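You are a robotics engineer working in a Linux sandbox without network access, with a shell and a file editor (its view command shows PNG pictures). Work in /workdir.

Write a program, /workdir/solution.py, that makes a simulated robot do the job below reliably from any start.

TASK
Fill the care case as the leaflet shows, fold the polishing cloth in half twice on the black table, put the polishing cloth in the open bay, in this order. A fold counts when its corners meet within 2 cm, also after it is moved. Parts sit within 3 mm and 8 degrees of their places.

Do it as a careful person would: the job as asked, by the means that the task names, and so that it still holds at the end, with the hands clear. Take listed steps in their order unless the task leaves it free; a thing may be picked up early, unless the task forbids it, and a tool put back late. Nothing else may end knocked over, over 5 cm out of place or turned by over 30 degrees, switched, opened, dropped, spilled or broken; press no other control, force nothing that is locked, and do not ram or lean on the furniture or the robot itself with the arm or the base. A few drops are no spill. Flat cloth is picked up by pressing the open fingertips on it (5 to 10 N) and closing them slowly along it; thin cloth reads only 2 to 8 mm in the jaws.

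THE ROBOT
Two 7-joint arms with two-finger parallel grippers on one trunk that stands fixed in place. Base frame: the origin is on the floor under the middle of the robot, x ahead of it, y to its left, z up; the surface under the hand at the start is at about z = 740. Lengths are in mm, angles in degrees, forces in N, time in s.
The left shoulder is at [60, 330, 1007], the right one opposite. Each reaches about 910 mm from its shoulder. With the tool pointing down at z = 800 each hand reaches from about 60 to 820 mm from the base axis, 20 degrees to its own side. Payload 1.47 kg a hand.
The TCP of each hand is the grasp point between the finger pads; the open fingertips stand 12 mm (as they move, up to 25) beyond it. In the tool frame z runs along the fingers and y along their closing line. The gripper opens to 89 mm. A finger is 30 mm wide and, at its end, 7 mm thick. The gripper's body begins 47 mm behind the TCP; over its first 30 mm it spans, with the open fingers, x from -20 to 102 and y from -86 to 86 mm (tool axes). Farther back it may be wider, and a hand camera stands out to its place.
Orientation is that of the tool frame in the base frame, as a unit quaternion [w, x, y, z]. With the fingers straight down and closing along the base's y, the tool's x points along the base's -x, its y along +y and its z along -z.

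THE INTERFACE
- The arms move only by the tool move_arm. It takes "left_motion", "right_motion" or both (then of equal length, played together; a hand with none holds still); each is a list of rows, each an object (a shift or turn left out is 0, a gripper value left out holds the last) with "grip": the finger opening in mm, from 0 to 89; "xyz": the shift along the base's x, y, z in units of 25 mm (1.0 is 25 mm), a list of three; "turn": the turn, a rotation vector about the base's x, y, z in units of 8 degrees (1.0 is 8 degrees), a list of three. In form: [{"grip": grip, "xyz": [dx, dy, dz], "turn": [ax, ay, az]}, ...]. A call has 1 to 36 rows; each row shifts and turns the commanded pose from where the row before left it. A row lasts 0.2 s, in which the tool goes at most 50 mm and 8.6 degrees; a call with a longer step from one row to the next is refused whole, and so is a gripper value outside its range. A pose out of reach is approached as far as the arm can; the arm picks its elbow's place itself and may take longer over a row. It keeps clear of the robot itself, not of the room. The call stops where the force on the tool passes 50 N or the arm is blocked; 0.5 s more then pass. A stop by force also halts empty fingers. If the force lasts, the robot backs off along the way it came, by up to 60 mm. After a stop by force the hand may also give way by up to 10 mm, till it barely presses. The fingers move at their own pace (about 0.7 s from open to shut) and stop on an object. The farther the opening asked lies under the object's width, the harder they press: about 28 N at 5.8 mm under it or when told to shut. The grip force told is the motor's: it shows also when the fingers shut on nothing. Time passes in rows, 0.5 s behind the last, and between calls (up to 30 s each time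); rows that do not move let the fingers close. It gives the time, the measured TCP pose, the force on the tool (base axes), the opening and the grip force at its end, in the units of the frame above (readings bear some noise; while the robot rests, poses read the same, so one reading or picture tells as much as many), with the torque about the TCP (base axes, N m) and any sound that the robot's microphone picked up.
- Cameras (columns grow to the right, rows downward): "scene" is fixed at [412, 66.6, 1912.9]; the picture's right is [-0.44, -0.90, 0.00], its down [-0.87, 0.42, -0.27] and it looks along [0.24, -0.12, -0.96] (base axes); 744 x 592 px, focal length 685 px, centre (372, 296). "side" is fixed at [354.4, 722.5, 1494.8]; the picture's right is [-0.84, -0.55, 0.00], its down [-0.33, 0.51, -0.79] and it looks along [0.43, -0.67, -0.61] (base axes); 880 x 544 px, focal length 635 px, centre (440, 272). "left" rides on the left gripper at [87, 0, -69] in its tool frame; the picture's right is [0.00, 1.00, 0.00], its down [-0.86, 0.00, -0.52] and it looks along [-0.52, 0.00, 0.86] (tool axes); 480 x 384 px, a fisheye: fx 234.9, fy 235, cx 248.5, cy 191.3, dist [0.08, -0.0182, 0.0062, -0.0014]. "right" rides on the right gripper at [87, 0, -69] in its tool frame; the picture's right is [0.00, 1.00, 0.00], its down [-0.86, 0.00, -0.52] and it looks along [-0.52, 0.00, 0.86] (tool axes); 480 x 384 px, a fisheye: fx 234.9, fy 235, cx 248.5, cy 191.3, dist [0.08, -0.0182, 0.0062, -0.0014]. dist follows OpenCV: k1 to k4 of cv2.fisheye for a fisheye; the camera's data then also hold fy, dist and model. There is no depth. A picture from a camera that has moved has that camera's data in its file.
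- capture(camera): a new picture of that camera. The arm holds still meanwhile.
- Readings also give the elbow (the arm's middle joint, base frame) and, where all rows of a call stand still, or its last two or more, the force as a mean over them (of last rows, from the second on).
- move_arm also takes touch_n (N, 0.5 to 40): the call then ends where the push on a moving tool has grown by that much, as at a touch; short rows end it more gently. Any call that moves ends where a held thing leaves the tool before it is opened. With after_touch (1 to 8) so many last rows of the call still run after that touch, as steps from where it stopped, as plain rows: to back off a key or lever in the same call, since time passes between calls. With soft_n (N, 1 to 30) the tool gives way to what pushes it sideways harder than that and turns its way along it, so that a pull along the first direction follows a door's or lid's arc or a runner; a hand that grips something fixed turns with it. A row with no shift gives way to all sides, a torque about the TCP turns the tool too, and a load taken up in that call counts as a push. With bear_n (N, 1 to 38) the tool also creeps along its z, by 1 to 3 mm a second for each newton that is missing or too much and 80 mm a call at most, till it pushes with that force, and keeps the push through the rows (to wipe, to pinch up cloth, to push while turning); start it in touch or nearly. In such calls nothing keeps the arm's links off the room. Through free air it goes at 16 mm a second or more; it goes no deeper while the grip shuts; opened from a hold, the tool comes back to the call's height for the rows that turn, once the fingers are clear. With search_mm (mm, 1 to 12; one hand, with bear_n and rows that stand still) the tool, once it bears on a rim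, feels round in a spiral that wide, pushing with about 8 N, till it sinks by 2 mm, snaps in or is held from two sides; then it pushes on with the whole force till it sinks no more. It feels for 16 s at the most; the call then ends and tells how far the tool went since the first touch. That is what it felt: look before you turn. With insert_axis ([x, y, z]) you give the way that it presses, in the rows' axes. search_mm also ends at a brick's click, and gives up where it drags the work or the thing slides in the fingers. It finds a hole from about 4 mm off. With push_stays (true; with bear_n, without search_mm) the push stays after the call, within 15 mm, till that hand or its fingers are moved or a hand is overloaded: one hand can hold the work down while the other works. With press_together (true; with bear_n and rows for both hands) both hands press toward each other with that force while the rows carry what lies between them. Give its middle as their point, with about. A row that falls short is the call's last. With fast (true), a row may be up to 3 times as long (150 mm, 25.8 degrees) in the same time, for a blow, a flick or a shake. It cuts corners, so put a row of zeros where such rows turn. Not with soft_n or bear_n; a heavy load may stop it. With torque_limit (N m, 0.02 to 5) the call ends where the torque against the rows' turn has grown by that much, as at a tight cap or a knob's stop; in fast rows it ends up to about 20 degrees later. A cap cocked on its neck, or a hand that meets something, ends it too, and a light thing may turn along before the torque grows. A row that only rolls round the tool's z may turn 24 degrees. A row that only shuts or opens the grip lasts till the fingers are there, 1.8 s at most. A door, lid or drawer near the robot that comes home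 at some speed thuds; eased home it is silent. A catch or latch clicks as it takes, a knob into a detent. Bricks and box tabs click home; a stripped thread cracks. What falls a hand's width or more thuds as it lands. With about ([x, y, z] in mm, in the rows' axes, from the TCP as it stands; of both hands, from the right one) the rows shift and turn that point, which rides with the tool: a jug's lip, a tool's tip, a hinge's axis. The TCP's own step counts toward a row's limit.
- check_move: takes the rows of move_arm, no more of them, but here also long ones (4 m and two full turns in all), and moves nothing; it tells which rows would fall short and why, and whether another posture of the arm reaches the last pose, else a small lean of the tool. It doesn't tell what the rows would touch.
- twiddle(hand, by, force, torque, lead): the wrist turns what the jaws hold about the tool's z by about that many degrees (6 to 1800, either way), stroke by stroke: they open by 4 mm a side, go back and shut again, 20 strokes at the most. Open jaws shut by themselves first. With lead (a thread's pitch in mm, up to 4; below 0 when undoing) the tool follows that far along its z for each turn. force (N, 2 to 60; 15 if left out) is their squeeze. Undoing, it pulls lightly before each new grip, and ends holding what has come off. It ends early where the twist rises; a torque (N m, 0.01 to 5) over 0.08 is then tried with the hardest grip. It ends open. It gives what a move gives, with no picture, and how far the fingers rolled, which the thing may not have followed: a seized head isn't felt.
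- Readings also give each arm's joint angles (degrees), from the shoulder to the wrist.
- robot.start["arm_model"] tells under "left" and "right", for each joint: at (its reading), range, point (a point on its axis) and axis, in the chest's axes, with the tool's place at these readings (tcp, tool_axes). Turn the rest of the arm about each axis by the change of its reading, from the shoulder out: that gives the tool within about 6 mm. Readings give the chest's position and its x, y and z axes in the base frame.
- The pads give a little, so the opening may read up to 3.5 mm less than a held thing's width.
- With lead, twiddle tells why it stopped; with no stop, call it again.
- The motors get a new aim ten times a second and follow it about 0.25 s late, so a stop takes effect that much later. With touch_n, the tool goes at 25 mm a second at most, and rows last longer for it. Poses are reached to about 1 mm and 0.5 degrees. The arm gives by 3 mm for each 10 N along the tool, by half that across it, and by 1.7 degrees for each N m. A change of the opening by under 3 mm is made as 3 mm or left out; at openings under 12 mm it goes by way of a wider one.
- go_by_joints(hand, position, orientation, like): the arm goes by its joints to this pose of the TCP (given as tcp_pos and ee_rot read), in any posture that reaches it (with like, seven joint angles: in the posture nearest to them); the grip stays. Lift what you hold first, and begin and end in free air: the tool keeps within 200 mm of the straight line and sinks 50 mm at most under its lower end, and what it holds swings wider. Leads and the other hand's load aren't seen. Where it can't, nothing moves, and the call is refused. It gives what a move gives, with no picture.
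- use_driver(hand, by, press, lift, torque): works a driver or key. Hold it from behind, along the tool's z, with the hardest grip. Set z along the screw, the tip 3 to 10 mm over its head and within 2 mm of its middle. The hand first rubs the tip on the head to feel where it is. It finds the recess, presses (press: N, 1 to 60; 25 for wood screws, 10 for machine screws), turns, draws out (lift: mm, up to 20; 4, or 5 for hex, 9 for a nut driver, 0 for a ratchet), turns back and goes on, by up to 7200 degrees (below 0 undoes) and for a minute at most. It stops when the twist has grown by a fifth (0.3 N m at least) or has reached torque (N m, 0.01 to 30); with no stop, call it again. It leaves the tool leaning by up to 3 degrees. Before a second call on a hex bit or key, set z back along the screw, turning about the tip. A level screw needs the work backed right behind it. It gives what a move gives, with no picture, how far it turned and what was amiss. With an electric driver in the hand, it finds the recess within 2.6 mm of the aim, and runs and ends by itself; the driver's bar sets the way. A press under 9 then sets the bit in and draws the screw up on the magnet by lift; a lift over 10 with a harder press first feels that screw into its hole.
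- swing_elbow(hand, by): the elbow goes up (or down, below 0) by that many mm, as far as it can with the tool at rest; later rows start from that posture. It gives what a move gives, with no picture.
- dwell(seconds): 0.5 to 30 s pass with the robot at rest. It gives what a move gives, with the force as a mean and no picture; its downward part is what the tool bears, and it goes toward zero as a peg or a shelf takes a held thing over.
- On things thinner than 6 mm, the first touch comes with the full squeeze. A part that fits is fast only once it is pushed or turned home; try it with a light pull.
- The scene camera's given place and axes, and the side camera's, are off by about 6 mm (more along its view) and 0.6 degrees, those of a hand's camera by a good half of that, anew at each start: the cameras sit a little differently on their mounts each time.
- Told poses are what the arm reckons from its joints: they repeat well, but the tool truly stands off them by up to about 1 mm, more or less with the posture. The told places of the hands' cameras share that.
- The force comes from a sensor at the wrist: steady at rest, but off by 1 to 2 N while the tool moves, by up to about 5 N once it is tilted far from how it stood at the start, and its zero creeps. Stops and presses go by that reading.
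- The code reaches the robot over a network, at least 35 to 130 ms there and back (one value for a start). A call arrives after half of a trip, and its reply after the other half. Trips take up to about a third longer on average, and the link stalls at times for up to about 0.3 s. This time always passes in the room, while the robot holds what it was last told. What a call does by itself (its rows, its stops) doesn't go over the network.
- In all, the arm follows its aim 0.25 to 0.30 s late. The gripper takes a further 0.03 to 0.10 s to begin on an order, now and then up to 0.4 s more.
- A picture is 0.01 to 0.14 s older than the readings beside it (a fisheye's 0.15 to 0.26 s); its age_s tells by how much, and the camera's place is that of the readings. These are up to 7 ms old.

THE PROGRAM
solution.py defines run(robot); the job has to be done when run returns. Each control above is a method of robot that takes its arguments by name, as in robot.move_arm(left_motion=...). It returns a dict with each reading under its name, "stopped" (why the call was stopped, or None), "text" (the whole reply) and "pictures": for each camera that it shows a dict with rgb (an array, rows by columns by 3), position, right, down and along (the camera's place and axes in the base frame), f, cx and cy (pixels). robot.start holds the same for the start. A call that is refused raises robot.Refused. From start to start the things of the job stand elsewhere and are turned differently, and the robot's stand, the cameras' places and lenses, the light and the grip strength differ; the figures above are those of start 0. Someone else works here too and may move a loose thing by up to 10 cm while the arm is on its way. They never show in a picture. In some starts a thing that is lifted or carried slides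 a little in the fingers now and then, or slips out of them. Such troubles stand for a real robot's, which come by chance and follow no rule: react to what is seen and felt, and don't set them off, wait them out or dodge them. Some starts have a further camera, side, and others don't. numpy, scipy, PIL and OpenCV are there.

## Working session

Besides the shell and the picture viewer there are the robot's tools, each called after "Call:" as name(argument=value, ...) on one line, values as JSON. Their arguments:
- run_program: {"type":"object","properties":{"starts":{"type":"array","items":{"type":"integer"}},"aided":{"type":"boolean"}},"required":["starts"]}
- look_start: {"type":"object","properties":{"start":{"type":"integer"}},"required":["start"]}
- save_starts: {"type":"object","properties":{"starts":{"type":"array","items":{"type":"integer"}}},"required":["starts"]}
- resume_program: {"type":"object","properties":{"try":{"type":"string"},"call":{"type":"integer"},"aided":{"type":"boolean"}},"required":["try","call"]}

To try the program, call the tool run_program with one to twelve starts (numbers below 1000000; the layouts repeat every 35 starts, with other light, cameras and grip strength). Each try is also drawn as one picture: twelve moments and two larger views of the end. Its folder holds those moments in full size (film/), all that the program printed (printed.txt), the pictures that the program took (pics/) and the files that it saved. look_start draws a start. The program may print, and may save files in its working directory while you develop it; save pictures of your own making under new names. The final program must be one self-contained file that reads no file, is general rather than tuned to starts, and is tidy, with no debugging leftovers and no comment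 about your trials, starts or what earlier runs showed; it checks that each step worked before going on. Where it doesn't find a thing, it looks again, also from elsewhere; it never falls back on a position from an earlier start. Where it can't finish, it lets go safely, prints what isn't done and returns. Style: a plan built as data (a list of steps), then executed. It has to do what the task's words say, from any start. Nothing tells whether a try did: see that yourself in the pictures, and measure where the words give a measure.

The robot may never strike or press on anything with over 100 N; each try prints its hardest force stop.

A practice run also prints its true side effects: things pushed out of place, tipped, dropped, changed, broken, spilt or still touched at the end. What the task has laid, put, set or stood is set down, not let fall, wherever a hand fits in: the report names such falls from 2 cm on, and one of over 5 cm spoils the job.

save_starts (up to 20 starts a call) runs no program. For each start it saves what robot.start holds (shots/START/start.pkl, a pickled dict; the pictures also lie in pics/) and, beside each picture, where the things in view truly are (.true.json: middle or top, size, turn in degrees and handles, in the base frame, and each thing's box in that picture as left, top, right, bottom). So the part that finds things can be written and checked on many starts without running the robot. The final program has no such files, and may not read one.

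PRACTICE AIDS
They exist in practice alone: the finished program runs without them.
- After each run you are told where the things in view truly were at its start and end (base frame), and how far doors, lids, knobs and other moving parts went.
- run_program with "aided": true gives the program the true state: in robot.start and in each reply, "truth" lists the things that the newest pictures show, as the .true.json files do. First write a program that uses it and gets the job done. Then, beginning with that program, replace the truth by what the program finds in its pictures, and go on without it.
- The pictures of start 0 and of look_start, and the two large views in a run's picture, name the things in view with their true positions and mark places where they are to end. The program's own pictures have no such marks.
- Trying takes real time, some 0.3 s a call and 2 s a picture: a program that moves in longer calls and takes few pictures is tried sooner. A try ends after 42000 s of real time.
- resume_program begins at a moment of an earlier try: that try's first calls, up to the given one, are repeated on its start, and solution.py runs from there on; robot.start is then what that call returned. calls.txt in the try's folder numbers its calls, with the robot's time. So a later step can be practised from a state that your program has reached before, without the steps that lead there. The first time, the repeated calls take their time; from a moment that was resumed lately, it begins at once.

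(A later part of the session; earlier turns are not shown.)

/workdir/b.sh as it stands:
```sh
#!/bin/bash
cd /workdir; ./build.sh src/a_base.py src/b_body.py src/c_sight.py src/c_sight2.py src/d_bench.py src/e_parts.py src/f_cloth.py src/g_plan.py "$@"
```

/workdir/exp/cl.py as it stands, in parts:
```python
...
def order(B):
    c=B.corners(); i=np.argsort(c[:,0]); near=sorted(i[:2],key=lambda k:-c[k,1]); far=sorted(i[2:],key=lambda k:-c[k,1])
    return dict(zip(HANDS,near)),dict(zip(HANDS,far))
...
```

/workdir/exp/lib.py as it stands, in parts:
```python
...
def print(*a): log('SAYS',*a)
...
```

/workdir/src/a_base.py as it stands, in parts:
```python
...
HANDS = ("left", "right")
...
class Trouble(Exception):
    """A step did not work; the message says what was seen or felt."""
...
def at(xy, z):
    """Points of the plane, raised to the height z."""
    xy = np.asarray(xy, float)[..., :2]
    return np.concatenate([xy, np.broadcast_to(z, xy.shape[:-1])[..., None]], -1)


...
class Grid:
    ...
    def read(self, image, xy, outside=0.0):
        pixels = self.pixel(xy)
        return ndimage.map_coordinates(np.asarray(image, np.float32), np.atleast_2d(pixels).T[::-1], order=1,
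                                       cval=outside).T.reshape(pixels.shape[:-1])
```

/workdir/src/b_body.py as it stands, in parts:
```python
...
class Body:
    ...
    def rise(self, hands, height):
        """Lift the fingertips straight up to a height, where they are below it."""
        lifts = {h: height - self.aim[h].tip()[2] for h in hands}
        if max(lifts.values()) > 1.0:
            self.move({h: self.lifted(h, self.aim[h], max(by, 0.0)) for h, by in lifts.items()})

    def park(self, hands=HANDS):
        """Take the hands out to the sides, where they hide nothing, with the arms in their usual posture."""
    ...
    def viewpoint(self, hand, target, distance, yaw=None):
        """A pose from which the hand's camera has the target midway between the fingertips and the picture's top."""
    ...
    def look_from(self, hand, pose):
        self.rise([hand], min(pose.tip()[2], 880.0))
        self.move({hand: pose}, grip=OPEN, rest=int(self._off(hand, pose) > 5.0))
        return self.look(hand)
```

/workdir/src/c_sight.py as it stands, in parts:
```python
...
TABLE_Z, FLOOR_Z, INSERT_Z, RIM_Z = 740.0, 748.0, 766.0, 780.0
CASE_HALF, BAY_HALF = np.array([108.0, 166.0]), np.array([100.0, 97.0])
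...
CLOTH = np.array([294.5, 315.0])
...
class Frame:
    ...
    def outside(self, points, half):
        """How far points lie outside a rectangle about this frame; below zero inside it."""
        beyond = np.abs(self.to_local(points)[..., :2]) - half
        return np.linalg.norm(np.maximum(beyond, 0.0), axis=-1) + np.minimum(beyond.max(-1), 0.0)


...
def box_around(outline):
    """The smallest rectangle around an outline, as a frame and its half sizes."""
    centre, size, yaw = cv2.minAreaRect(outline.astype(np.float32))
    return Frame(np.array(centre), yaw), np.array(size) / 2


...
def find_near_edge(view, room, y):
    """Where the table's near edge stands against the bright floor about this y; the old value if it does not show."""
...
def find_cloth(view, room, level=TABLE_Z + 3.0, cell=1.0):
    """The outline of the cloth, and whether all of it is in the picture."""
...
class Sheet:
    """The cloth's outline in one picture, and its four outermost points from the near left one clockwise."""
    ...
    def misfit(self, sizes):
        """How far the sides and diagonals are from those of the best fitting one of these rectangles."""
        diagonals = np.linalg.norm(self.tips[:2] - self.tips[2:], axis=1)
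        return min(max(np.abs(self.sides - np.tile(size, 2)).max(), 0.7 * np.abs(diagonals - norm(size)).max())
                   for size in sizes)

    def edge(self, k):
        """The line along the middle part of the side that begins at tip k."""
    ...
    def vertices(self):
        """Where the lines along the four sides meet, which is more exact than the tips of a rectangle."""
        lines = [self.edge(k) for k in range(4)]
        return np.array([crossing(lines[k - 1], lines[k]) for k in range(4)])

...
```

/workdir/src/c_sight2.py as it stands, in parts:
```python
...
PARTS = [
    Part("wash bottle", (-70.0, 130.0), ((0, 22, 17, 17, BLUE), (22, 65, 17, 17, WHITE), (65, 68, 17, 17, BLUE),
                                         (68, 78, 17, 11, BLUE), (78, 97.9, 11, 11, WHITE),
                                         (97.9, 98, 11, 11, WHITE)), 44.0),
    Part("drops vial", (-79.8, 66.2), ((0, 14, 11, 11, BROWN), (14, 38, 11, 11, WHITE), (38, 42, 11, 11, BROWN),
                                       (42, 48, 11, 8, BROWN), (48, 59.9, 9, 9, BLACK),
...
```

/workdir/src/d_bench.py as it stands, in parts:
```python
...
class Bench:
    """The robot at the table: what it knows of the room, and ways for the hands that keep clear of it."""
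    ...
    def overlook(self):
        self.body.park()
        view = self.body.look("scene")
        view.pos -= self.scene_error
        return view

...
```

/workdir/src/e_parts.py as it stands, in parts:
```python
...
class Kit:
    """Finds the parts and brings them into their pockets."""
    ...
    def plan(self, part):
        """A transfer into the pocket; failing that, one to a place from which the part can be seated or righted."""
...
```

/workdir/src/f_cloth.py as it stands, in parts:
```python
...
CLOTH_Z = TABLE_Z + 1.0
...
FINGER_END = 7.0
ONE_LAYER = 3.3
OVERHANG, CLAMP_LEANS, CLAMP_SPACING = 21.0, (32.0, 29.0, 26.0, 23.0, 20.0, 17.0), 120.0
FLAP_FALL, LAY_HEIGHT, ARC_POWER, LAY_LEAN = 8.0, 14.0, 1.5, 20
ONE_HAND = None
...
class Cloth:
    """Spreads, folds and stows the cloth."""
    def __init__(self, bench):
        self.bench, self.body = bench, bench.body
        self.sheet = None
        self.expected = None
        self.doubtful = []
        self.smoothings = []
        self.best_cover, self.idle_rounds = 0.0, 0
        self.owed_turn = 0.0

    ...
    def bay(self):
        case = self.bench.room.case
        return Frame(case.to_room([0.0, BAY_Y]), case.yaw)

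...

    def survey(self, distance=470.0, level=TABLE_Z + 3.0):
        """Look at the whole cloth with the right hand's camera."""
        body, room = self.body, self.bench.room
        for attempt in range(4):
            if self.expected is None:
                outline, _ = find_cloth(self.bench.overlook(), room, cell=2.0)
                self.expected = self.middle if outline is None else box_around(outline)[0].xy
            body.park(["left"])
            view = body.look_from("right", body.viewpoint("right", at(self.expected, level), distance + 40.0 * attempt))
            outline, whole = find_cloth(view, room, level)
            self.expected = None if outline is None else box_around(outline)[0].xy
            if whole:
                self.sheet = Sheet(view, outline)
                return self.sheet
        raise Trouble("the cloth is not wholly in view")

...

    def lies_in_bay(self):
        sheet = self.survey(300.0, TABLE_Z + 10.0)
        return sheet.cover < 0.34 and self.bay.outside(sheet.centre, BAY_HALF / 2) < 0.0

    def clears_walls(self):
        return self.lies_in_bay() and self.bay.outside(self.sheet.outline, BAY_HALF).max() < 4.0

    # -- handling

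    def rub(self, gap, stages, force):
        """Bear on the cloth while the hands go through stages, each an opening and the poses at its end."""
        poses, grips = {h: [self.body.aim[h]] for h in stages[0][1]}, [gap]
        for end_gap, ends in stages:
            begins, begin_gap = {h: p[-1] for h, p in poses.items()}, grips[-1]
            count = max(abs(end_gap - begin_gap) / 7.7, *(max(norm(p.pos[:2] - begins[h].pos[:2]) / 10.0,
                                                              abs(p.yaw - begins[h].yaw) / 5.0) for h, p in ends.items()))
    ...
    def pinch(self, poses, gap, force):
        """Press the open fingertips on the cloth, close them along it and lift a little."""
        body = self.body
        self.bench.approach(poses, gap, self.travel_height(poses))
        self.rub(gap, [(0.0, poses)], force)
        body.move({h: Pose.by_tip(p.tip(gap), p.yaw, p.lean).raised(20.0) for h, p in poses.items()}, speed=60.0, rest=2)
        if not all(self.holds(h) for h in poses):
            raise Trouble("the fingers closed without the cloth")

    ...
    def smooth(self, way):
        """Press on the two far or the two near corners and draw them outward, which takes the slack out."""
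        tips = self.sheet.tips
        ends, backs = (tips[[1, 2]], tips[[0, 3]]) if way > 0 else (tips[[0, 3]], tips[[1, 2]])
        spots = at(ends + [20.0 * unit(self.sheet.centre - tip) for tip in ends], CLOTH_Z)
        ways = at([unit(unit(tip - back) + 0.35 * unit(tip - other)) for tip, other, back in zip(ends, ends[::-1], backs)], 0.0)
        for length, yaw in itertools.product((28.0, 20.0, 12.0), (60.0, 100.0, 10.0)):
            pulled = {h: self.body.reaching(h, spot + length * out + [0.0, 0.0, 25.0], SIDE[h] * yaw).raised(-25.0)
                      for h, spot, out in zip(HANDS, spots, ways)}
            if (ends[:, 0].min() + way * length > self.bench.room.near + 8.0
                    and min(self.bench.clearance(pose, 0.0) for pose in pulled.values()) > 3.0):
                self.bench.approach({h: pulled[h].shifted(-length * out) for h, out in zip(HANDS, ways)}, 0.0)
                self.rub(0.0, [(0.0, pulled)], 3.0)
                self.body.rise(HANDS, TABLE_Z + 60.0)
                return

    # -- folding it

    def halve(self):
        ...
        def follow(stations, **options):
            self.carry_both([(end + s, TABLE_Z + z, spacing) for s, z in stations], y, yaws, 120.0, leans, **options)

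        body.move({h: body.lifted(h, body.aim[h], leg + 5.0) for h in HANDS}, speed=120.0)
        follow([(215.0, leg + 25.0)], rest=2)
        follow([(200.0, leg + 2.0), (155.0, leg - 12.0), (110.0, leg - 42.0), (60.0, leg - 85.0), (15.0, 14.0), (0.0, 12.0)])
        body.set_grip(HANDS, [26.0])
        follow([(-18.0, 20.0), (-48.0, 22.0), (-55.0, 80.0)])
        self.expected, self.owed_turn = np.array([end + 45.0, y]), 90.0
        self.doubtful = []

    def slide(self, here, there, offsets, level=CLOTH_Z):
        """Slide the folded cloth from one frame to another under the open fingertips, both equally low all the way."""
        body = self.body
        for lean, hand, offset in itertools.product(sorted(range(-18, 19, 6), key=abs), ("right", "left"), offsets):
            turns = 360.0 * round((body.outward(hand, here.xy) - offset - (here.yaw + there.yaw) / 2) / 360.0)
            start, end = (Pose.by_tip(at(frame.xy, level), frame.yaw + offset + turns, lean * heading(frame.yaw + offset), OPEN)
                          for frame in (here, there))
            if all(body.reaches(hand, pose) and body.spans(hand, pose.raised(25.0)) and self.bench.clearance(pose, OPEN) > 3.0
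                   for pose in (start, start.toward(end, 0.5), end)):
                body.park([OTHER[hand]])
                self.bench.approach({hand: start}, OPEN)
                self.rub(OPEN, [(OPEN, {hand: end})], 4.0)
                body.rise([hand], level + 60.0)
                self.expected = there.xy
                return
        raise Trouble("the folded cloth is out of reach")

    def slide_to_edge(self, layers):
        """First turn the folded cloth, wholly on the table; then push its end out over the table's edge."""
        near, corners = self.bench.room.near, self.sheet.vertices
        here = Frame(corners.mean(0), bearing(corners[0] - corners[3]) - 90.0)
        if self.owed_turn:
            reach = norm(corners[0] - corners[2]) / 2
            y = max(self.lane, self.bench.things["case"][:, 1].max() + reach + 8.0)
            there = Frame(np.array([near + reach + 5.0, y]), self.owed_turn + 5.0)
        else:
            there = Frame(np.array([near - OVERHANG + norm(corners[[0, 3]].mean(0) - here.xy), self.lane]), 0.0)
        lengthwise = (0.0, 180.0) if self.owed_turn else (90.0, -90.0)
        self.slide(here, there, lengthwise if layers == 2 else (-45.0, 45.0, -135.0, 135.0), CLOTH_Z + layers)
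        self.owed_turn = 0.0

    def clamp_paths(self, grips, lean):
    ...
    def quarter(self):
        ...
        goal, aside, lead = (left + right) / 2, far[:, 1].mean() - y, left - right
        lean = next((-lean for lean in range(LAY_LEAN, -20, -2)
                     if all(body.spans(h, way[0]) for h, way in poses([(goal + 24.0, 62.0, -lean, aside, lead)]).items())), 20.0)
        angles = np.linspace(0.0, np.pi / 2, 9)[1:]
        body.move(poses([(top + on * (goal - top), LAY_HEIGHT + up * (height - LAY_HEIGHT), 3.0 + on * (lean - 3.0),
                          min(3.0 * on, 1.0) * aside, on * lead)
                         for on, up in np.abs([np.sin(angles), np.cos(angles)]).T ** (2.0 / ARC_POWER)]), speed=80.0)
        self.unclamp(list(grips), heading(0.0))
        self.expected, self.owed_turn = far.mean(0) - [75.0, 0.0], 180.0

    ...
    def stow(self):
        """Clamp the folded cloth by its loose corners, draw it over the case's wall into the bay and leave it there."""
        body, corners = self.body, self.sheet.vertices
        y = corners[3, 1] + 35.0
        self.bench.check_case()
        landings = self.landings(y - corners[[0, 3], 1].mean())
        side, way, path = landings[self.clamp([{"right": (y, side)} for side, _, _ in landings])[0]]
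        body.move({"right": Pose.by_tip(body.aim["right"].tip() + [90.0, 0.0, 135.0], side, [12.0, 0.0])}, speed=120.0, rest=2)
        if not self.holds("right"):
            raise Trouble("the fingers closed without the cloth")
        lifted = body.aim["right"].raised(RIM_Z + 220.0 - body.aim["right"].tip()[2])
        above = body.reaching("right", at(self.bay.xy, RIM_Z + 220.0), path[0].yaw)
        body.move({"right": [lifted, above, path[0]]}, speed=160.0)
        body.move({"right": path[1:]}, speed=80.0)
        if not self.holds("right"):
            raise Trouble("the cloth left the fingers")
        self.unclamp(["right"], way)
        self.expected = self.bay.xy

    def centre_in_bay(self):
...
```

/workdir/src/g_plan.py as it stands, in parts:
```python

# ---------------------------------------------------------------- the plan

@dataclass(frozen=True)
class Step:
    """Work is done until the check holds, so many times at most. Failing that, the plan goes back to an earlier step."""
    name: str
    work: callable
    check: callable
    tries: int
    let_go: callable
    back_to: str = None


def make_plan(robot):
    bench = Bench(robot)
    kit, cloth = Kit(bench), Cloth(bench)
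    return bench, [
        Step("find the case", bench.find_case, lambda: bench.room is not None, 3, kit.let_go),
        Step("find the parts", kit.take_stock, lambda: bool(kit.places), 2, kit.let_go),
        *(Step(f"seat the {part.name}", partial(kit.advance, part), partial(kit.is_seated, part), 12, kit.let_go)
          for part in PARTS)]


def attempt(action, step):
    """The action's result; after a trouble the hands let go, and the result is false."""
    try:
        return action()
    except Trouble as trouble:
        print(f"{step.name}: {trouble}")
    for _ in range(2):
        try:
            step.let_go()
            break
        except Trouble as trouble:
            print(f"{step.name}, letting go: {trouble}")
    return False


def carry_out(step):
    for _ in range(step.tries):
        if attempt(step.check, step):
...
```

```bash
cd /workdir && cat tools/mock.py; sed -n 1,75p src/a_base.py; ls exp; cat build.sh
```

```text
import sys; sys.path.insert(0,'/workdir/tools')
from common import *
import traceback, json
from scipy.spatial.transform import Rotation as R
A=np.array
class Mock:
    class Refused(Exception): pass
    def __init__(s,S,n):
        s.S=S; s.start=load(n); s.now={k:v for k,v in s.start.items() if k!='pictures'}; s.T=truth(n); s.poly=None; s.bench=None; s.warn={}; s.t=0; s.held=2.5; s.but=()
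        s.p={h:A(s.now[h+'_tcp_pos'],float) for h in S.HANDS}; s.r={h:R.from_quat(np.roll(s.now[h+'_ee_rot'],-1)) for h in S.HANDS}; s.yaw=None
    def w(s,what,v):
        who=[f.name for f in traceback.extract_stack() if 'src/' in f.filename and f.name not in('move','_play','send','<genexpr>','carry','carry_both','press','rise','approach','rub','set_grip','work','follow','<dictcomp>')][-1:]; who=who[0] if who else 'carry'
        k=(what,who); s.warn[k]=max(s.warn.get(k,-1e9),round(float(v)))
    def move_arm(s,left_motion=None,right_motion=None,**o):
        S=s.S; rows={h:m for h,m in zip(S.HANDS,(left_motion,right_motion)) if m}; n=len(next(iter(rows.values()))); assert 1<=n<=36 and all(len(m)==n for m in rows.values()),n
        stopped=None; B=s.bench.body
        if s.yaw is None: s.yaw={h:B.aim[h].yaw for h in S.HANDS}
        for i in range(n):
            for h,m in rows.items():
                d=A(m[i].get('xyz',[0,0,0]))*25; t=A(m[i].get('turn',[0,0,0]))*8; k=3 if o.get('fast') else 1
                if np.linalg.norm(d)>50*k or np.linalg.norm(t)>8.6*k: s.w('ROW too long',max(np.linalg.norm(d),np.linalg.norm(t)))
                s.p[h]=s.p[h]+d; s.r[h]=R.from_rotvec(t,degrees=True)*s.r[h]
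                if 'grip' in m[i]: assert 0<=m[i]['grip']<=89; s.now[h+"_finger_gap"]=max(m[i]["grip"],s.held*(m[0]["grip"]>20 and len(m)>3))
            P={h:S.Pose.of(s.p[h],s.r[h],s.yaw[h]) for h in S.HANDS}; s.yaw={h:P[h].yaw for h in P}
            for h in rows:
                st=B.stretch(h,P[h]); g=s.now[h+'_finger_gap']
                if st>640 or st<200: s.w(h+' stretch',st)
                if abs(P[h].yaw-B.outward(h,P[h].pos))>170: s.w(h+' roll',abs(P[h].yaw-B.outward(h,P[h].pos)))
                if s.bench.room and s.bench.clearance(P[h],g,s.but)<0: s.w(h+' hits',-s.bench.clearance(P[h],g,s.but)); os.environ.get('V') and print('hit',h,P[h].pos.round(),round(P[h].yaw),P[h].lean.round())
                if P[h].tip(g)[2]<736: s.w(h+' low',740-P[h].tip(g)[2])
            if not B.apart(P,s.now['left_finger_gap']): s.w('close',1); os.environ.get('V') and print('close',[(P[h].pos.round(),round(P[h].yaw),P[h].lean.round()) for h in P])
            s.t+=.2
            if 'touch_n' in o and s.touch(P): stopped='as much as was asked'; break
        s.t+=.6
        for h in S.HANDS: s.now[h+'_tcp_pos']=s.p[h].tolist(); s.now[h+'_ee_rot']=np.roll(s.r[h].as_quat(),1).tolist()
        return {**s.now,'stopped':stopped,'text':'','time':s.t}
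    def check_move(s,**k): return {'text':'every row is in reach'}
    def go_by_joints(s,**k): raise s.Refused()
    def touch(s,P): return np.linalg.norm(P['left'].tip()-P['right'].tip())>258
    def capture(s,camera):
        p=dict(s.start['pictures'][camera]); S=s.S
        if camera!='scene':
            M=s.r[camera].as_matrix(); p.update(position=s.p[camera]+M@[87,0,-69],right=M@[0,1,0],down=M@[-.857,0,-.515],along=M@[-.515,0,.857])
        v=S.View(p); H,W=v.rgb.shape[:2]; im=np.zeros((H,W,3),np.uint8)+A([54,49,42],np.uint8)
        ring=np.concatenate([np.linspace(a,b,30) for a,b in zip(s.poly,np.roll(s.poly,-1,0))])
        cv2.fillPoly(im,[(v.project(S.at(ring,743))*16).astype(np.int32)],(190,100,45),cv2.LINE_AA,4); p['rgb']=im
        return {'pictures':{camera:p}}
def bench(S,n):
    M=Mock(S,n); W=S.Bench(M); M.bench=W; T=M.T; tb=T['black table']['top']; c=T['care case']
    W.room=None; room=S.find_room(S.View(M.start['pictures']['scene'])); room.near=tb[0]-355; room.case=S.Frame(A(c['centre'][:2]),c['yaw'])
    W.things['case']=S.rim_points(room.case); W.room=room
    return M,W
"""Fill the record care case, fold the polishing cloth twice and lay it in the open bay.

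Lengths are in mm, angles in degrees, forces in N; places are in the robot's base frame.
"""
import copy
import itertools
from dataclasses import dataclass, field, replace
from functools import cached_property, partial

import cv2
import numpy as np
from scipy import ndimage
from scipy.optimize import least_squares
from scipy.spatial import KDTree
from scipy.spatial.transform import Rotation

HANDS = ("left", "right")
OTHER = {"left": "right", "right": "left"}
SIDE = {"left": 1.0, "right": -1.0}
OPEN = 89.0


class Trouble(Exception):
    """A step did not work; the message says what was seen or felt."""


# ---------------------------------------------------------------- geometry

def norm(v):
    return float(np.linalg.norm(v))


def unit(v):
    return np.asarray(v, float) / max(norm(v), 1e-9)


def heading(degrees):
    return np.array([np.cos(np.radians(degrees)), np.sin(np.radians(degrees))])


def bearing(v):
    return float(np.degrees(np.arctan2(v[1], v[0])))


def wrap(degrees, period=360.0):
    return (degrees + period / 2) % period - period / 2


def across(v):
    return np.array([-v[1], v[0]])


def at(xy, z):
    """Points of the plane, raised to the height z."""
    xy = np.asarray(xy, float)[..., :2]
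    return np.concatenate([xy, np.broadcast_to(z, xy.shape[:-1])[..., None]], -1)


def tip_length(gap):
    """How far the fingertips stand beyond the TCP; they swing on a 55 mm link."""
    return -30.0 + float(np.sqrt(55.0 ** 2 - (gap / 2 - 9.0) ** 2))


@dataclass(frozen=True)
class Pose:
    """A TCP place, the bearing of the tool's camera side, and the lean of the fingers.

    The lean is a level vector: the way the fingers point, as long as their angle to the plumb line.
    """
    pos: np.ndarray
    yaw: float
    lean: np.ndarray = field(default_factory=lambda: np.zeros(2))

    @property
    def rot(self):
cl.py
cl2.py
cl3.py
cl4.py
cl5.py
cl6.py
e1.py
e10.py
e11.py
e12.py
e2.py
e3.py
e4.py
e5.py
e6.py
e7.py
e8.py
e9.py
lib.py
old_cloth.py
old_cloth2.py
old_cloth3.py
old_parts.py
old_sight2.py
p1.py
p2.py
sol015.py
v20.py
v22.py
#!/bin/bash
cd /workdir; cat "$@" > solution.py; python3 -m py_compile solution.py
```

```bash
cd /workdir && cat src/c_sight.py
```

```text
# ---------------------------------------------------------------- seeing the room

TABLE_Z, FLOOR_Z, INSERT_Z, RIM_Z = 740.0, 748.0, 766.0, 780.0
CASE_HALF, BAY_HALF = np.array([108.0, 166.0]), np.array([100.0, 97.0])
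CASE_WALL, DIVIDER_Y, BAY_Y, POCKET_PLAY = 8.0, 40.0, -61.0, 0.6
CLOTH = np.array([294.5, 315.0])
LEAFLET_HALF, LEAFLET_HEIGHT, LEAFLET_DEPTH = 220.0, 265.0, 195.0


@dataclass(frozen=True)
class Frame:
    """A place on the table and the bearing of its own x axis."""
    xy: np.ndarray
    yaw: float

    @property
    def axes(self):
        return np.array([heading(self.yaw), heading(self.yaw + 90.0)])

    def to_room(self, local):
        local = np.asarray(local, float)
        return np.concatenate([self.xy + local[..., :2] @ self.axes, local[..., 2:]], -1)

    def to_local(self, points):
        points = np.asarray(points, float)
        return np.concatenate([(points[..., :2] - self.xy) @ self.axes.T, points[..., 2:]], -1)

    def outside(self, points, half):
        """How far points lie outside a rectangle about this frame; below zero inside it."""
        beyond = np.abs(self.to_local(points)[..., :2]) - half
        return np.linalg.norm(np.maximum(beyond, 0.0), axis=-1) + np.minimum(beyond.max(-1), 0.0)


@dataclass
class Room:
    """The table's edges, the foot line of the standing leaflet, and the case."""
    near: float
    right: float
    left: float
    leaflet: Frame = None
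    case: Frame = None

    def grid(self, cell):
        return Grid([self.near + 300.0, (self.left + self.right) / 2], np.array([340.0, 660.0]), cell)

    def inside(self, xy):
        """How far points are from the nearest of the table's near and side edges."""
        return np.minimum(xy[..., 0] - self.near, np.minimum(xy[..., 1] - self.right, self.left - xy[..., 1]))

    def off_leaflet(self, points):
        """How far points are from the leaflet, whose face leans back from its foot."""
        if self.leaflet is None:
            return np.full(points.shape[:-1], 999.0)
        deep, side, z = np.moveaxis(self.leaflet.to_local(points), -1, 0)
        front = (z - TABLE_Z) * LEAFLET_DEPTH / 2 / LEAFLET_HEIGHT - deep
        return np.max([front, np.abs(side) - LEAFLET_HALF, z - TABLE_Z - LEAFLET_HEIGHT], 0)

    def free(self, xy, margin=0.0):
        """Where the bare table top is."""
        return ((self.inside(xy) > margin) & (self.case.outside(xy, CASE_HALF) > margin)
                & (self.off_leaflet(at(xy, TABLE_Z)) > margin))

    def support(self, xy, part):
        """The height of what a part at this place rests on."""
        local = self.case.to_local(xy)
        if self.case.outside(xy, CASE_HALF) > 0.0:
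            return TABLE_Z
        return FLOOR_Z if local[1] < DIVIDER_Y or norm(local - part.pocket) < 4.0 else INSERT_Z


def tinted(view):
    """The picture in multiples of the table's colour, which takes out the light and the camera's cast."""
    colours = view.sample(at(Grid([620.0, 0.0], np.array([300.0, 640.0]), 8.0).xy, TABLE_Z)).reshape(-1, 3)
    dull = (colours[:, 1] > 20) & (colours[:, 1] < 110) & (colours[:, 0] < 1.3 * colours[:, 1])
    table = np.median(colours[dull], 0) if dull.sum() > 50 else [54.0, 49.0, 42.0]
    return (view.rgb / table).astype(np.float32)


def colour_masks(colours):
    red, green, blue = np.moveaxis(cv2.GaussianBlur(colours, (0, 0), 0.8) + 0.02, -1, 0)
    ruddy, warm = red / green, green / blue
    return {"table": (green > 0.45) & (green < 1.6) & (ruddy < 1.15) & (warm < 1.2),
            "paper": (green > 1.7) & (ruddy < 1.18) & (warm < 1.3),
            "wood": (green > 0.8) & (ruddy > 1.18) & (ruddy < 1.56) & (warm > 1.3),
            "insert": (red > 0.6) & (ruddy > 1.5) & (warm < 1.35),
            "cloth": (red > 1.0) & (ruddy > 1.56) & (warm > 1.45),
            "surely cloth": (red > 1.0) & (ruddy > 1.6) & (warm > 1.7)}


def disc(radius):
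    return cv2.getStructuringElement(cv2.MORPH_ELLIPSE, (2 * int(radius) + 1,) * 2)


def outlines(mask, grid, close=0.0, trim=0.0):
    """The outer outlines of a mask's patches in the room, counterclockwise and largest first."""
    mask = cv2.morphologyEx(mask.astype(np.uint8), cv2.MORPH_CLOSE, disc(close / grid.cell))
    mask = cv2.morphologyEx(mask, cv2.MORPH_OPEN, disc(trim / grid.cell))
    found = cv2.findContours(mask, cv2.RETR_EXTERNAL, cv2.CHAIN_APPROX_NONE)[0]
    return [grid.place(c[:, 0]) for c in sorted(found, key=cv2.contourArea, reverse=True)]


def area(outline):
    return cv2.contourArea(outline.astype(np.float32))


def box_around(outline):
    """The smallest rectangle around an outline, as a frame and its half sizes."""
    centre, size, yaw = cv2.minAreaRect(outline.astype(np.float32))
    return Frame(np.array(centre), yaw), np.array(size) / 2


def find_room(view):
    """The table and the leaflet, as seen by a camera that overlooks them."""
    grid = Grid([600.0, 0.0], np.array([520.0, 840.0]), 4.0)
    masks = colour_masks(view.sample(at(grid.xy, TABLE_Z), tinted(view)))
    steps = (masks["table"][:-4] & masks["wood"][4:]).sum(1) * (grid.xy[2:-2, 0, 0] < 560.0)
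    near = grid.xy[np.argmax(ndimage.uniform_filter1d(steps, 3)) + 2, 0, 0]
    tops = outlines(masks["table"] & (grid.xy[..., 0] > near), grid, close=8.0, trim=12.0)
    if steps.max() * grid.cell < 300.0 or not tops:
        raise Trouble("the table's edge is not in view")
    sides = np.concatenate([top[:, 1] for top in tops if area(top) >= 0.1 * area(tops[0])])
    return Room(near, sides.min(), sides.max(), find_leaflet(masks["paper"], grid, near))


def find_leaflet(paper, grid, near):
    """The middle of the line at which the leaflet's paper rises from the table, or None."""
    paper = cv2.morphologyEx(cv2.morphologyEx(paper.astype(np.uint8), cv2.MORPH_CLOSE, disc(2)), cv2.MORPH_OPEN, disc(6))
    starts = grid.xy[:-1][(paper[:-1] > paper[1:])]
    starts = starts[(starts[:, 0] > near + 300.0) & (starts[:, 0] < near + 620.0)]
    lines = [(yaw, starts[np.abs((starts - start) @ heading(yaw)) < 6.0]) for yaw in range(-24, 25) for start in starts[::8]]
    yaw, foot = max(lines, key=lambda line: len(line[1]), default=(0.0, []))
    if len(foot) * grid.cell < 200.0:
        return None
    middle = np.median(foot, 0)
    foot = foot[np.linalg.norm(foot - middle, axis=1) < 1.2 * LEAFLET_HALF]
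    return Frame((foot[np.argmin(foot[:, 1])] + foot[np.argmax(foot[:, 1])]) / 2, float(yaw))


def find_case(view, room):
    """Roughly where the case is; its y axis points from the open bay to the red insert."""
    grid = Grid([room.near + 330.0, 0.0], np.array([330.0, 800.0]), 3.0)
    masks = colour_masks(view.sample(at(grid.xy, RIM_Z), tinted(view)))
    on_table = (room.inside(grid.xy) > 20.0) & (room.off_leaflet(at(grid.xy, TABLE_Z)) > -20.0)
    for outline in outlines((masks["wood"] | masks["insert"]) & on_table, grid, close=6.0, trim=9.0)[:3]:
        frame, half = box_around(outline)
        frame = Frame(frame.xy, frame.yaw + 90.0 * (half[0] > half[1]))
        insert = frame.to_local(grid.xy[masks["insert"] & (frame.outside(grid.xy, CASE_HALF) < 0.0)])
        if np.abs(np.sort(half) - CASE_HALF).max() < 16.0 and len(insert) > 300:
            return Frame(frame.xy, wrap(frame.yaw + 180.0 * (np.median(insert[:, 1]) < 0.0)))
    return None


def edge_pixels(view, image, points, normals, reach):
    """Along each normal, the pixel where the image rises most steeply, and how steeply."""
    offsets = np.linspace(-1.3 * reach, 1.3 * reach, 41)
    probes = points[:, None] + normals[:, None] * offsets[:, None]
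    slopes = ndimage.gaussian_filter1d(view.sample(probes, image), 0.5 / (offsets[1] - offsets[0]) + 0.5, order=1)
    best = np.argmax(slopes[:, 4:-4], 1) + 4
    rows = np.arange(len(points))
    return view.project(probes[rows, best]), slopes[rows, best] / (offsets[1] - offsets[0])


def case_edges(parts):
    """Points on the edges of the rim and of these parts' pockets, with normals toward the wood or the insert."""
    ways = [heading(a) for a in range(0, 360, 90)]
    edges = []

    def straight(centre, half, z, inward, kind):
        for way in ways:
            for share in np.linspace(-0.85, 0.85, 12):
                xy = centre + half * (way + share * across(way))
                edges.append([*xy, z, *(-way if inward else way), 0.0, kind])

    inner = CASE_HALF - CASE_WALL
    low = DIVIDER_Y + CASE_WALL / 2
    straight(np.zeros(2), CASE_HALF - 0.4, RIM_Z, True, 0)
    straight(np.array([0.0, (inner[1] + low) / 2]), np.array([inner[0], (inner[1] - low) / 2]) - 0.2, RIM_Z, False, 0)
    for part in parts:
        half = part.half + POCKET_PLAY
        if part.long:
            straight(part.pocket, half, INSERT_Z, False, 1)
        else:
            edges += [[*(part.pocket + half * heading(a)), INSERT_Z, *heading(a), 0.0, 1] for a in range(0, 360, 15)]
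    edges = np.array(edges)
    return edges[:, :3], edges[:, 3:6], edges[:, 6] > 0


def slide_to_insert(view, case):
    """The case's frame, shifted to where its red insert shows in a near picture."""
    grid = Grid([0.0, 100.0], np.array([170.0, 130.0]), 2.0)
    red = colour_masks(view.sample(case.to_room(at(grid.xy, INSERT_Z + 6.0)), tinted(view)))["insert"]
    cover = cv2.boxFilter(red.astype(np.float32), -1, (57, 99), borderType=cv2.BORDER_CONSTANT)
    best = grid.xy[cover >= 0.99 * cover.max()].mean(0)
    return Frame(case.to_room(best - [0.0, 101.0]), case.yaw)


def fit_case(views, case, missing, calibrate=False):
    """Fit the case's edges in hand pictures. Returns its frame, the camera's true mounting and the share seen."""
    points, normals, on_insert = case_edges(missing)
    pictures = [tinted(view) for view in views]
    looseness = np.array([3.0] * 3 + [0.35] * 3) * (1.0 if calibrate else 1e-3)

    def placed(state):
        frame = Frame(state[:2], state[2])
        return frame.to_room(points), at(normals[:, :2] @ frame.axes, 0.0)

    def misses(state, seen, spread):
        spots, ways = placed(state)
        off = np.concatenate([((view.remounted(state[3:]).on_level(pixels, spots[:, 2:]) - spots) * ways).sum(1)[clear]
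                              for view, (pixels, clear) in zip(views, seen)])
        return np.concatenate([np.arctan(off / spread / 2.0) * 2.0 * spread, state[3:] / looseness])

    state = np.concatenate([case.xy, [case.yaw], np.zeros(6)])
    for reach in (10.0, 7.0, 4.0, 2.0, 2.0):
        seen = []
        for view, colours in zip(views, pictures):
            wood, red = (edge_pixels(view.remounted(state[3:]), image, *placed(state), reach)
                         for image in (colours[..., 1].copy(), colours[..., 0] - colours[..., 1]))
            seen.append((np.where(on_insert[:, None], red[0], wood[0]), np.where(on_insert, red[1] > 0.04, wood[1] > 0.1)))
        fit = least_squares(misses, state, args=(seen, reach / 5.0))
        state = fit.x
    return Frame(state[:2], state[2]), state[3:], np.sum(np.abs(fit.fun[:-6]) < 0.6) / len(points) / len(views)


def find_near_edge(view, room, y):
    """Where the table's near edge stands against the bright floor about this y; the old value if it does not show."""
    grid = Grid([room.near, y], np.array([16.0, 240.0]), 0.5)
    places = at(grid.xy[:, ::8], TABLE_Z)
    colours = view.sample(places, tinted(view))
    inner, outer = colours[:8, :, 0].mean(0), colours[-8:, :, 0].mean(0)
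    plain = view.shows(places).all(0) & colour_masks(colours)["table"][:12].all(0) & (outer > 1.8 * inner)
    if plain.sum() < 15:
        return room.near
    dark = np.clip((outer - colours[..., 0]) / np.maximum(outer - inner, 0.1), 0.0, 1.0)
    return float(grid.corner[0] - grid.cell * (np.median(dark[:, plain].sum(0)) - 0.5))


def find_cloth(view, room, level=TABLE_Z + 3.0, cell=1.0):
    """The outline of the cloth, and whether all of it is in the picture."""
    grid = room.grid(cell)
    colours = view.sample(at(grid.xy, level), tinted(view))
    redness = colours[..., 0] - colours[..., 2]
    masks = colour_masks(colours)
    over_floor = room.inside(grid.xy) < 4.0
    patches = outlines(np.where(over_floor, masks["surely cloth"], masks["cloth"]), grid, close=3.0, trim=2.0)
    if not patches or area(patches[0]) < 4000.0:
        return None, False
    surely = np.zeros(grid.shape, np.uint8)
    cv2.fillPoly(surely, [np.round(grid.pixel(patches[0])).astype(np.int32)], 1)
    reach = disc(3.0 / cell + 1)
    fringe = (cv2.dilate(surely, reach) > 0) & (redness > np.maximum(0.5 * cv2.dilate(redness, reach), 0.4))
    outline = outlines(np.where(over_floor, surely, fringe | (cv2.erode(surely, reach) > 0)), grid, close=2.0)[0]
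    return outline, bool(view.shows(at(outline, level)).all())


@dataclass(frozen=True)
class Corner:
    """A point of the cloth's outline, the way it points, and how much it looks like one of the cloth's own corners."""
    xy: np.ndarray
    out: np.ndarray
    score: float
    along: int


def evenly(outline):
    """The outline, smoothed, with a point on each millimetre."""
    ring = ndimage.gaussian_filter1d(outline, 1.5, axis=0, mode="wrap")
    ring = np.vstack([ring, ring[:1]])
    gone = np.concatenate([[0.0], np.cumsum(np.linalg.norm(np.diff(ring, axis=0), axis=1))])
    return np.stack([np.interp(np.arange(gone[-1]), gone, ring[:, k]) for k in (0, 1)], -1)


def fitted_line(points):
    middle = points.mean(0)
    way = np.linalg.svd(points - middle, full_matrices=False)[2][0]
    return middle, way * np.sign(way @ (points[-1] - points[0]))


def crossing(*lines):
    return np.linalg.solve([across(way) for _, way in lines], [point @ across(way) for point, way in lines])


class Sheet:
    """The cloth's outline in one picture, and its four outermost points from the near left one clockwise."""

    def __init__(self, view, outline):
        self.view, self.outline, self.ring = view, outline, evenly(outline)
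        box = box_around(outline)[0]
        self.frame = Frame(box.xy, wrap(box.yaw, 90.0))
        self.tips = outline[np.argmax(self.frame.to_local(outline) @ [[-1, 1, 1, -1], [1, 1, -1, -1]], 0)]
        self.sides = np.linalg.norm(self.tips - np.roll(self.tips, -1, 0), axis=1)
        self.cover = area(outline) / CLOTH.prod()
        moments = cv2.moments(outline.astype(np.float32))
        self.centre = np.array([moments["m10"], moments["m01"]]) / moments["m00"]

    def misfit(self, sizes):
        """How far the sides and diagonals are from those of the best fitting one of these rectangles."""
        diagonals = np.linalg.norm(self.tips[:2] - self.tips[2:], axis=1)
        return min(max(np.abs(self.sides - np.tile(size, 2)).max(), 0.7 * np.abs(diagonals - norm(size)).max())
                   for size in sizes)

    def edge(self, k):
        """The line along the middle part of the side that begins at tip k."""
        first, last = self.tips[k], self.tips[(k + 1) % 4]
        share = (self.ring - first) @ (last - first) / norm(last - first) ** 2
        close = np.abs((self.ring - first) @ across(unit(last - first))) < 30.0
        points = self.ring[close & (share > 0.1) & (share < 0.9)]
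        if len(points) < 20:
            raise Trouble("the cloth has no straight sides")
        return fitted_line(points)

    @cached_property
    def vertices(self):
        """Where the lines along the four sides meet, which is more exact than the tips of a rectangle."""
        lines = [self.edge(k) for k in range(4)]
        return np.array([crossing(lines[k - 1], lines[k]) for k in range(4)])

    @cached_property
    def shade(self):
        return np.log(cv2.GaussianBlur(tinted(self.view)[..., :2].sum(-1), (0, 0), 0.7) + 0.1)

    @cached_property
    def bends(self):
        back, on = self.ring - np.roll(self.ring, 14, 0), np.roll(self.ring, -14, 0) - self.ring
        return np.degrees(np.arctan2(back[:, 0] * on[:, 1] - back[:, 1] * on[:, 0], (back * on).sum(1)))

    def evenness(self, tip, ways):
        """One where the wedge between two ways from a point is evenly lit, as a single flat layer is."""
        steps = np.stack(np.meshgrid(*[np.arange(5.0, 50.0, 2.0)] * 2), -1)
        shades = self.view.sample(at(tip + steps @ ways, TABLE_Z + 3.0), self.shade)[steps.sum(-1) < 62.0]
        return np.exp(-max(np.subtract(*np.percentile(shades, [97, 3])) - 0.1, 0.0) / 0.35)

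    def corners(self):
        """The outline's points; an own corner is square and sharp, has straight edges and lies in one even layer."""
        ring, corners = self.ring, []
        for i in np.flatnonzero((self.bends == ndimage.maximum_filter1d(self.bends, 25, mode="wrap")) & (self.bends > 30.0)):
            sides = [np.take(ring, i + way * np.arange(5, 90), 0, mode="wrap") for way in (-1, 1)]
            lines = [fitted_line(side[:26]) for side in sides]
            ways = np.array([way for _, way in lines])
            angle = np.degrees(np.arccos(np.clip(ways[0] @ ways[1], -1.0, 1.0)))
            if not 20.0 < angle < 150.0 or not self.view.shows(at(ring[i], TABLE_Z)):
                continue
            strays = [np.abs((side - p) @ across(way)) > 2.0 + 0.08 * np.arange(len(side)) for side, (p, way) in zip(sides, lines)]
            runs = np.minimum([5.0 + np.argmax(np.append(stray, True)) for stray in strays], 80.0)
            tip = crossing(*lines)
            blunt = norm(tip - ring[i])
            score = (max(np.exp(-((angle - 90.0) / 25.0) ** 2), 0.35 * (angle < 90.0)) * np.prod(runs / 80.0) ** 0.6
                     * np.exp(-max(blunt - 3.5, 0.0) / 4.0) * self.evenness(tip, ways))
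            corners.append(Corner(ring[i] + unit(tip - ring[i]) * min(blunt, 2.0), -unit(ways.sum(0)), score, i))
        return corners

    def hem_points(self, corner, way):
        """Places on the hem that runs counterclockwise (way 1) or clockwise from a corner, as if it ended there."""
        index = (corner.along + way * np.arange(int(CLOTH.min()))) % len(self.ring)
        run = np.argmax(np.append(np.abs(self.bends[index[24:]]) > 22.0, True)) + 30
        for length in range(min(run, len(index) - 1), 150, -25):
            tip, back = self.ring[index[length]], unit(self.ring[index[length - 40]] - self.ring[index[length - 5]])
            ways = np.array([back, -way * across(back)])
            yield Corner(tip, -unit(ways.sum(0)), self.evenness(tip, ways) * (length / 300.0) ** 1.5, index[length])
```

```bash
cd /workdir && cp src/f_cloth.py exp/old_cloth4.py && python3 - <<'EOF'
import re
p='src/f_cloth.py'; s=open(p).read()
def rep(a,b,n=1):
    global s
    assert s.count(a)==n,(a,s.count(a)); s=s.replace(a,b)
rep('''        self.sheet = None
        self.expected = None
        self.doubtful = []''','''        self.seen = None
        self.expected, self.layers = None, 1
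        self.doubtful = []''')
a=s.index('    def survey('); b=s.index('    # -- handling')
s=s[:a]+'''    def expect(self, xy, layers=1):
        """The cloth has been handled; the next look at it goes to this place, if one is known."""
        self.seen, self.expected, self.layers = None, xy, layers

    @property
    def sheet(self):
        self.seen = self.seen or self.survey()
        return self.seen

    def survey(self):
        """Look at the whole cloth with the right hand's camera."""
        body, room = self.body, self.bench.room
        for farther in (0.0, 40.0, 80.0, 120.0):
            if self.expected is None:
                outline, _ = find_cloth(self.bench.overlook(), room, cell=2.0)
                self.expected = self.middle if outline is None else box_around(outline)[0].xy
            floor = FLOOR_Z if room.case.outside(self.expected, CASE_HALF) < 0.0 else TABLE_Z
            level = floor + max(3.0, 1.6 * self.layers)
            body.park(["left"])
            view = body.look_from("right", body.viewpoint("right", at(self.expected, level), VIEW_DISTANCE[self.layers] + farther))
            outline, whole = find_cloth(view, room, level)
            if whole:
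                return Sheet(view, outline)
            self.expect(None if outline is None else box_around(outline)[0].xy)
        raise Trouble("the cloth is not wholly in view")

    def lies_flat(self):
        return self.sheet.misfit([CLOTH, CLOTH[::-1]]) < (5.0 if self.smoothings else 11.0)

    def lies_halved(self):
        sizes = [size / [2, 1] + [-2.0, 3.0] for size in (CLOTH, CLOTH[::-1])]
        return self.sheet.misfit(sizes + [size[::-1] for size in sizes]) < 14.0

    def lies_quartered(self):
        return self.sheet.misfit([CLOTH / 2 - 2.0, CLOTH[::-1] / 2 - 2.0]) < 18.0

    def overhangs(self, layers):
        """Whether the cloth lies in the lane, with its near end standing evenly over the table's edge."""
        room, sheet = self.bench.room, self.sheet
        if self.owed_turn or not (self.lies_halved() if layers == 2 else self.lies_quartered()):
            return False
        room.near = find_near_edge(sheet.view, room, self.lane)
        ends = sheet.vertices[[0, 3]]
        lacks = OVERHANG - (room.near - ends[:, 0])
        return abs(lacks.mean()) < 6.0 and np.ptp(lacks) < 8.0 and abs(ends[:, 1].mean() - self.lane) < 12.0

    def lies_in_bay(self):
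        return self.sheet.cover < 0.34 and self.bay.outside(self.sheet.centre, BAY_HALF / 2) < 0.0

    def clears_walls(self):
        return self.lies_in_bay() and self.bay.outside(self.sheet.outline, BAY_HALF).max() < 4.0

'''+s[b:]
rep('''ONE_LAYER = 3.3
''','''ONE_LAYER = 3.3
VIEW_DISTANCE = {1: 470.0, 2: 420.0, 4: 300.0}
''')
rep('''        body = self.body
        self.expected = None
        tips''','''        body = self.body
        self.expect(None)
        tips''')
rep('''        self.expected = self.middle

    def smooth''','''        self.expect(self.middle)

    def smooth''')
rep('''                self.body.rise(HANDS, TABLE_Z + 60.0)
                return
''','''                self.body.rise(HANDS, TABLE_Z + 60.0)
                self.expect(tips.mean(0))
                return
''')
rep('''        self.expected, self.owed_turn = np.array([end + 45.0, y]), 90.0
        self.doubtful = []''','''        self.expect(np.array([end + 45.0, y]), 2)
        self.doubtful, self.owed_turn = [], 90.0''')
rep('def slide(self, here, there, offsets, level=CLOTH_Z):','def slide(self, here, there, offsets, level):')
rep('''                self.expected = there.xy
''','''                return
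''')
rep('''                return
                return
''','''                return
''')
rep('''CLOTH_Z + layers)
        self.owed_turn = 0.0''','''CLOTH_Z + layers)
        self.expect(there.xy, layers)
        self.owed_turn = 0.0''')
rep('''        self.expected, self.owed_turn = far.mean(0) - [75.0, 0.0], 180.0''','''        self.expect(far.mean(0) - [75.0, 0.0], 4)
        self.owed_turn = 180.0''')
rep('''        self.expected = self.bay.xy
''','''        self.expect(self.bay.xy, 4)
''')
s=s.rstrip('\n')+'\n        self.expect(there.xy, 4)\n'
open(p,'w').write(s)

open('src/g_plan.py','w').write('''

# ---------------------------------------------------------------- the plan

@dataclass(frozen=True)
class Step:
    """Work that is done until its check holds, so many times at most.

    A chained step starts from what the step before it achieved; if that is lost, the plan goes back to it.
    """
    name: str
    work: Callable
    check: Callable
    tries: int
    let_go: Callable
    chained: bool = False


def make_plan(bench):
    kit, cloth = Kit(bench), Cloth(bench)
    kit_step, cloth_step = partial(Step, let_go=kit.let_go), partial(Step, let_go=cloth.let_go, chained=True)
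    return [
        kit_step("find the case", bench.find_case, lambda: bench.room is not None, 3),
        kit_step("find the parts", kit.take_stock, lambda: bool(kit.places), 2),
        *(kit_step(f"seat the {part.name}", partial(kit.advance, part), partial(kit.is_seated, part), 12) for part in PARTS),
        cloth_step("spread the cloth", cloth.open_out, cloth.lies_flat, 45, chained=False),
        cloth_step("fold the cloth", cloth.halve, cloth.lies_halved, 6),
        cloth_step("slide the halved cloth to the edge", partial(cloth.slide_to_edge, 2), partial(cloth.overhangs, 2), 14),
        cloth_step("fold the cloth again", cloth.quarter, cloth.lies_quartered, 5),
        cloth_step("slide the folded cloth to the edge", partial(cloth.slide_to_edge, 4), partial(cloth.overhangs, 4), 14),
        cloth_step("put the cloth in the bay", cloth.stow, cloth.lies_in_bay, 5),
        cloth_step("draw the cloth off the bay's walls", cloth.centre_in_bay, cloth.clears_walls, 2)]


def attempt(action, name, *remedies):
    """The action's result. After a trouble it is false, and the remedies are tried till one of them gets through."""
    try:
        return action()
    except Exception as trouble:
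        print(f"{name}: {trouble}")
    if remedies:
        attempt(remedies[0], "letting go", *remedies[1:])
    return False


def execute(plan):
    """Carry out the steps in their order. Returns those that are not done."""
    def do(action, step):
        return attempt(action, step.name, step.let_go, step.let_go)

    tries_left, i = [step.tries for step in plan], 0
    while i < len(plan):
        step = plan[i]
        if do(step.check, step):
            i += 1
        elif not tries_left[i]:
            break
        elif step.chained and not do(plan[i - 1].check, plan[i - 1]):
            i -= 1
        else:
            tries_left[i] -= 1
            do(step.work, step)
    return plan[i:]


def run(robot):
    bench = Bench(robot)
    left_over = execute(make_plan(bench))
    attempt(bench.body.park, "take the hands away", bench.body.park)
    print("Not done: " + "; ".join(step.name for step in left_over) if left_over else "All done.")
''')
p='src/a_base.py'; s=open(p).read()
rep('import itertools\n','import itertools\nfrom collections.abc import Callable\n')
open(p,'w').write(s)
EOF
grep -n "self.expected\|self.sheet = " src/f_cloth.py; ./b.sh && echo ok
```

```text
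46:        self.expected, self.layers = None, 1
83:        self.seen, self.expected, self.layers = None, xy, layers
94:            if self.expected is None:
96:                self.expected = self.middle if outline is None else box_around(outline)[0].xy
97:            floor = FLOOR_Z if room.case.outside(self.expected, CASE_HALF) < 0.0 else TABLE_Z
100:            view = body.look_from("right", body.viewpoint("right", at(self.expected, level), VIEW_DISTANCE[self.layers] + farther))
ok
```

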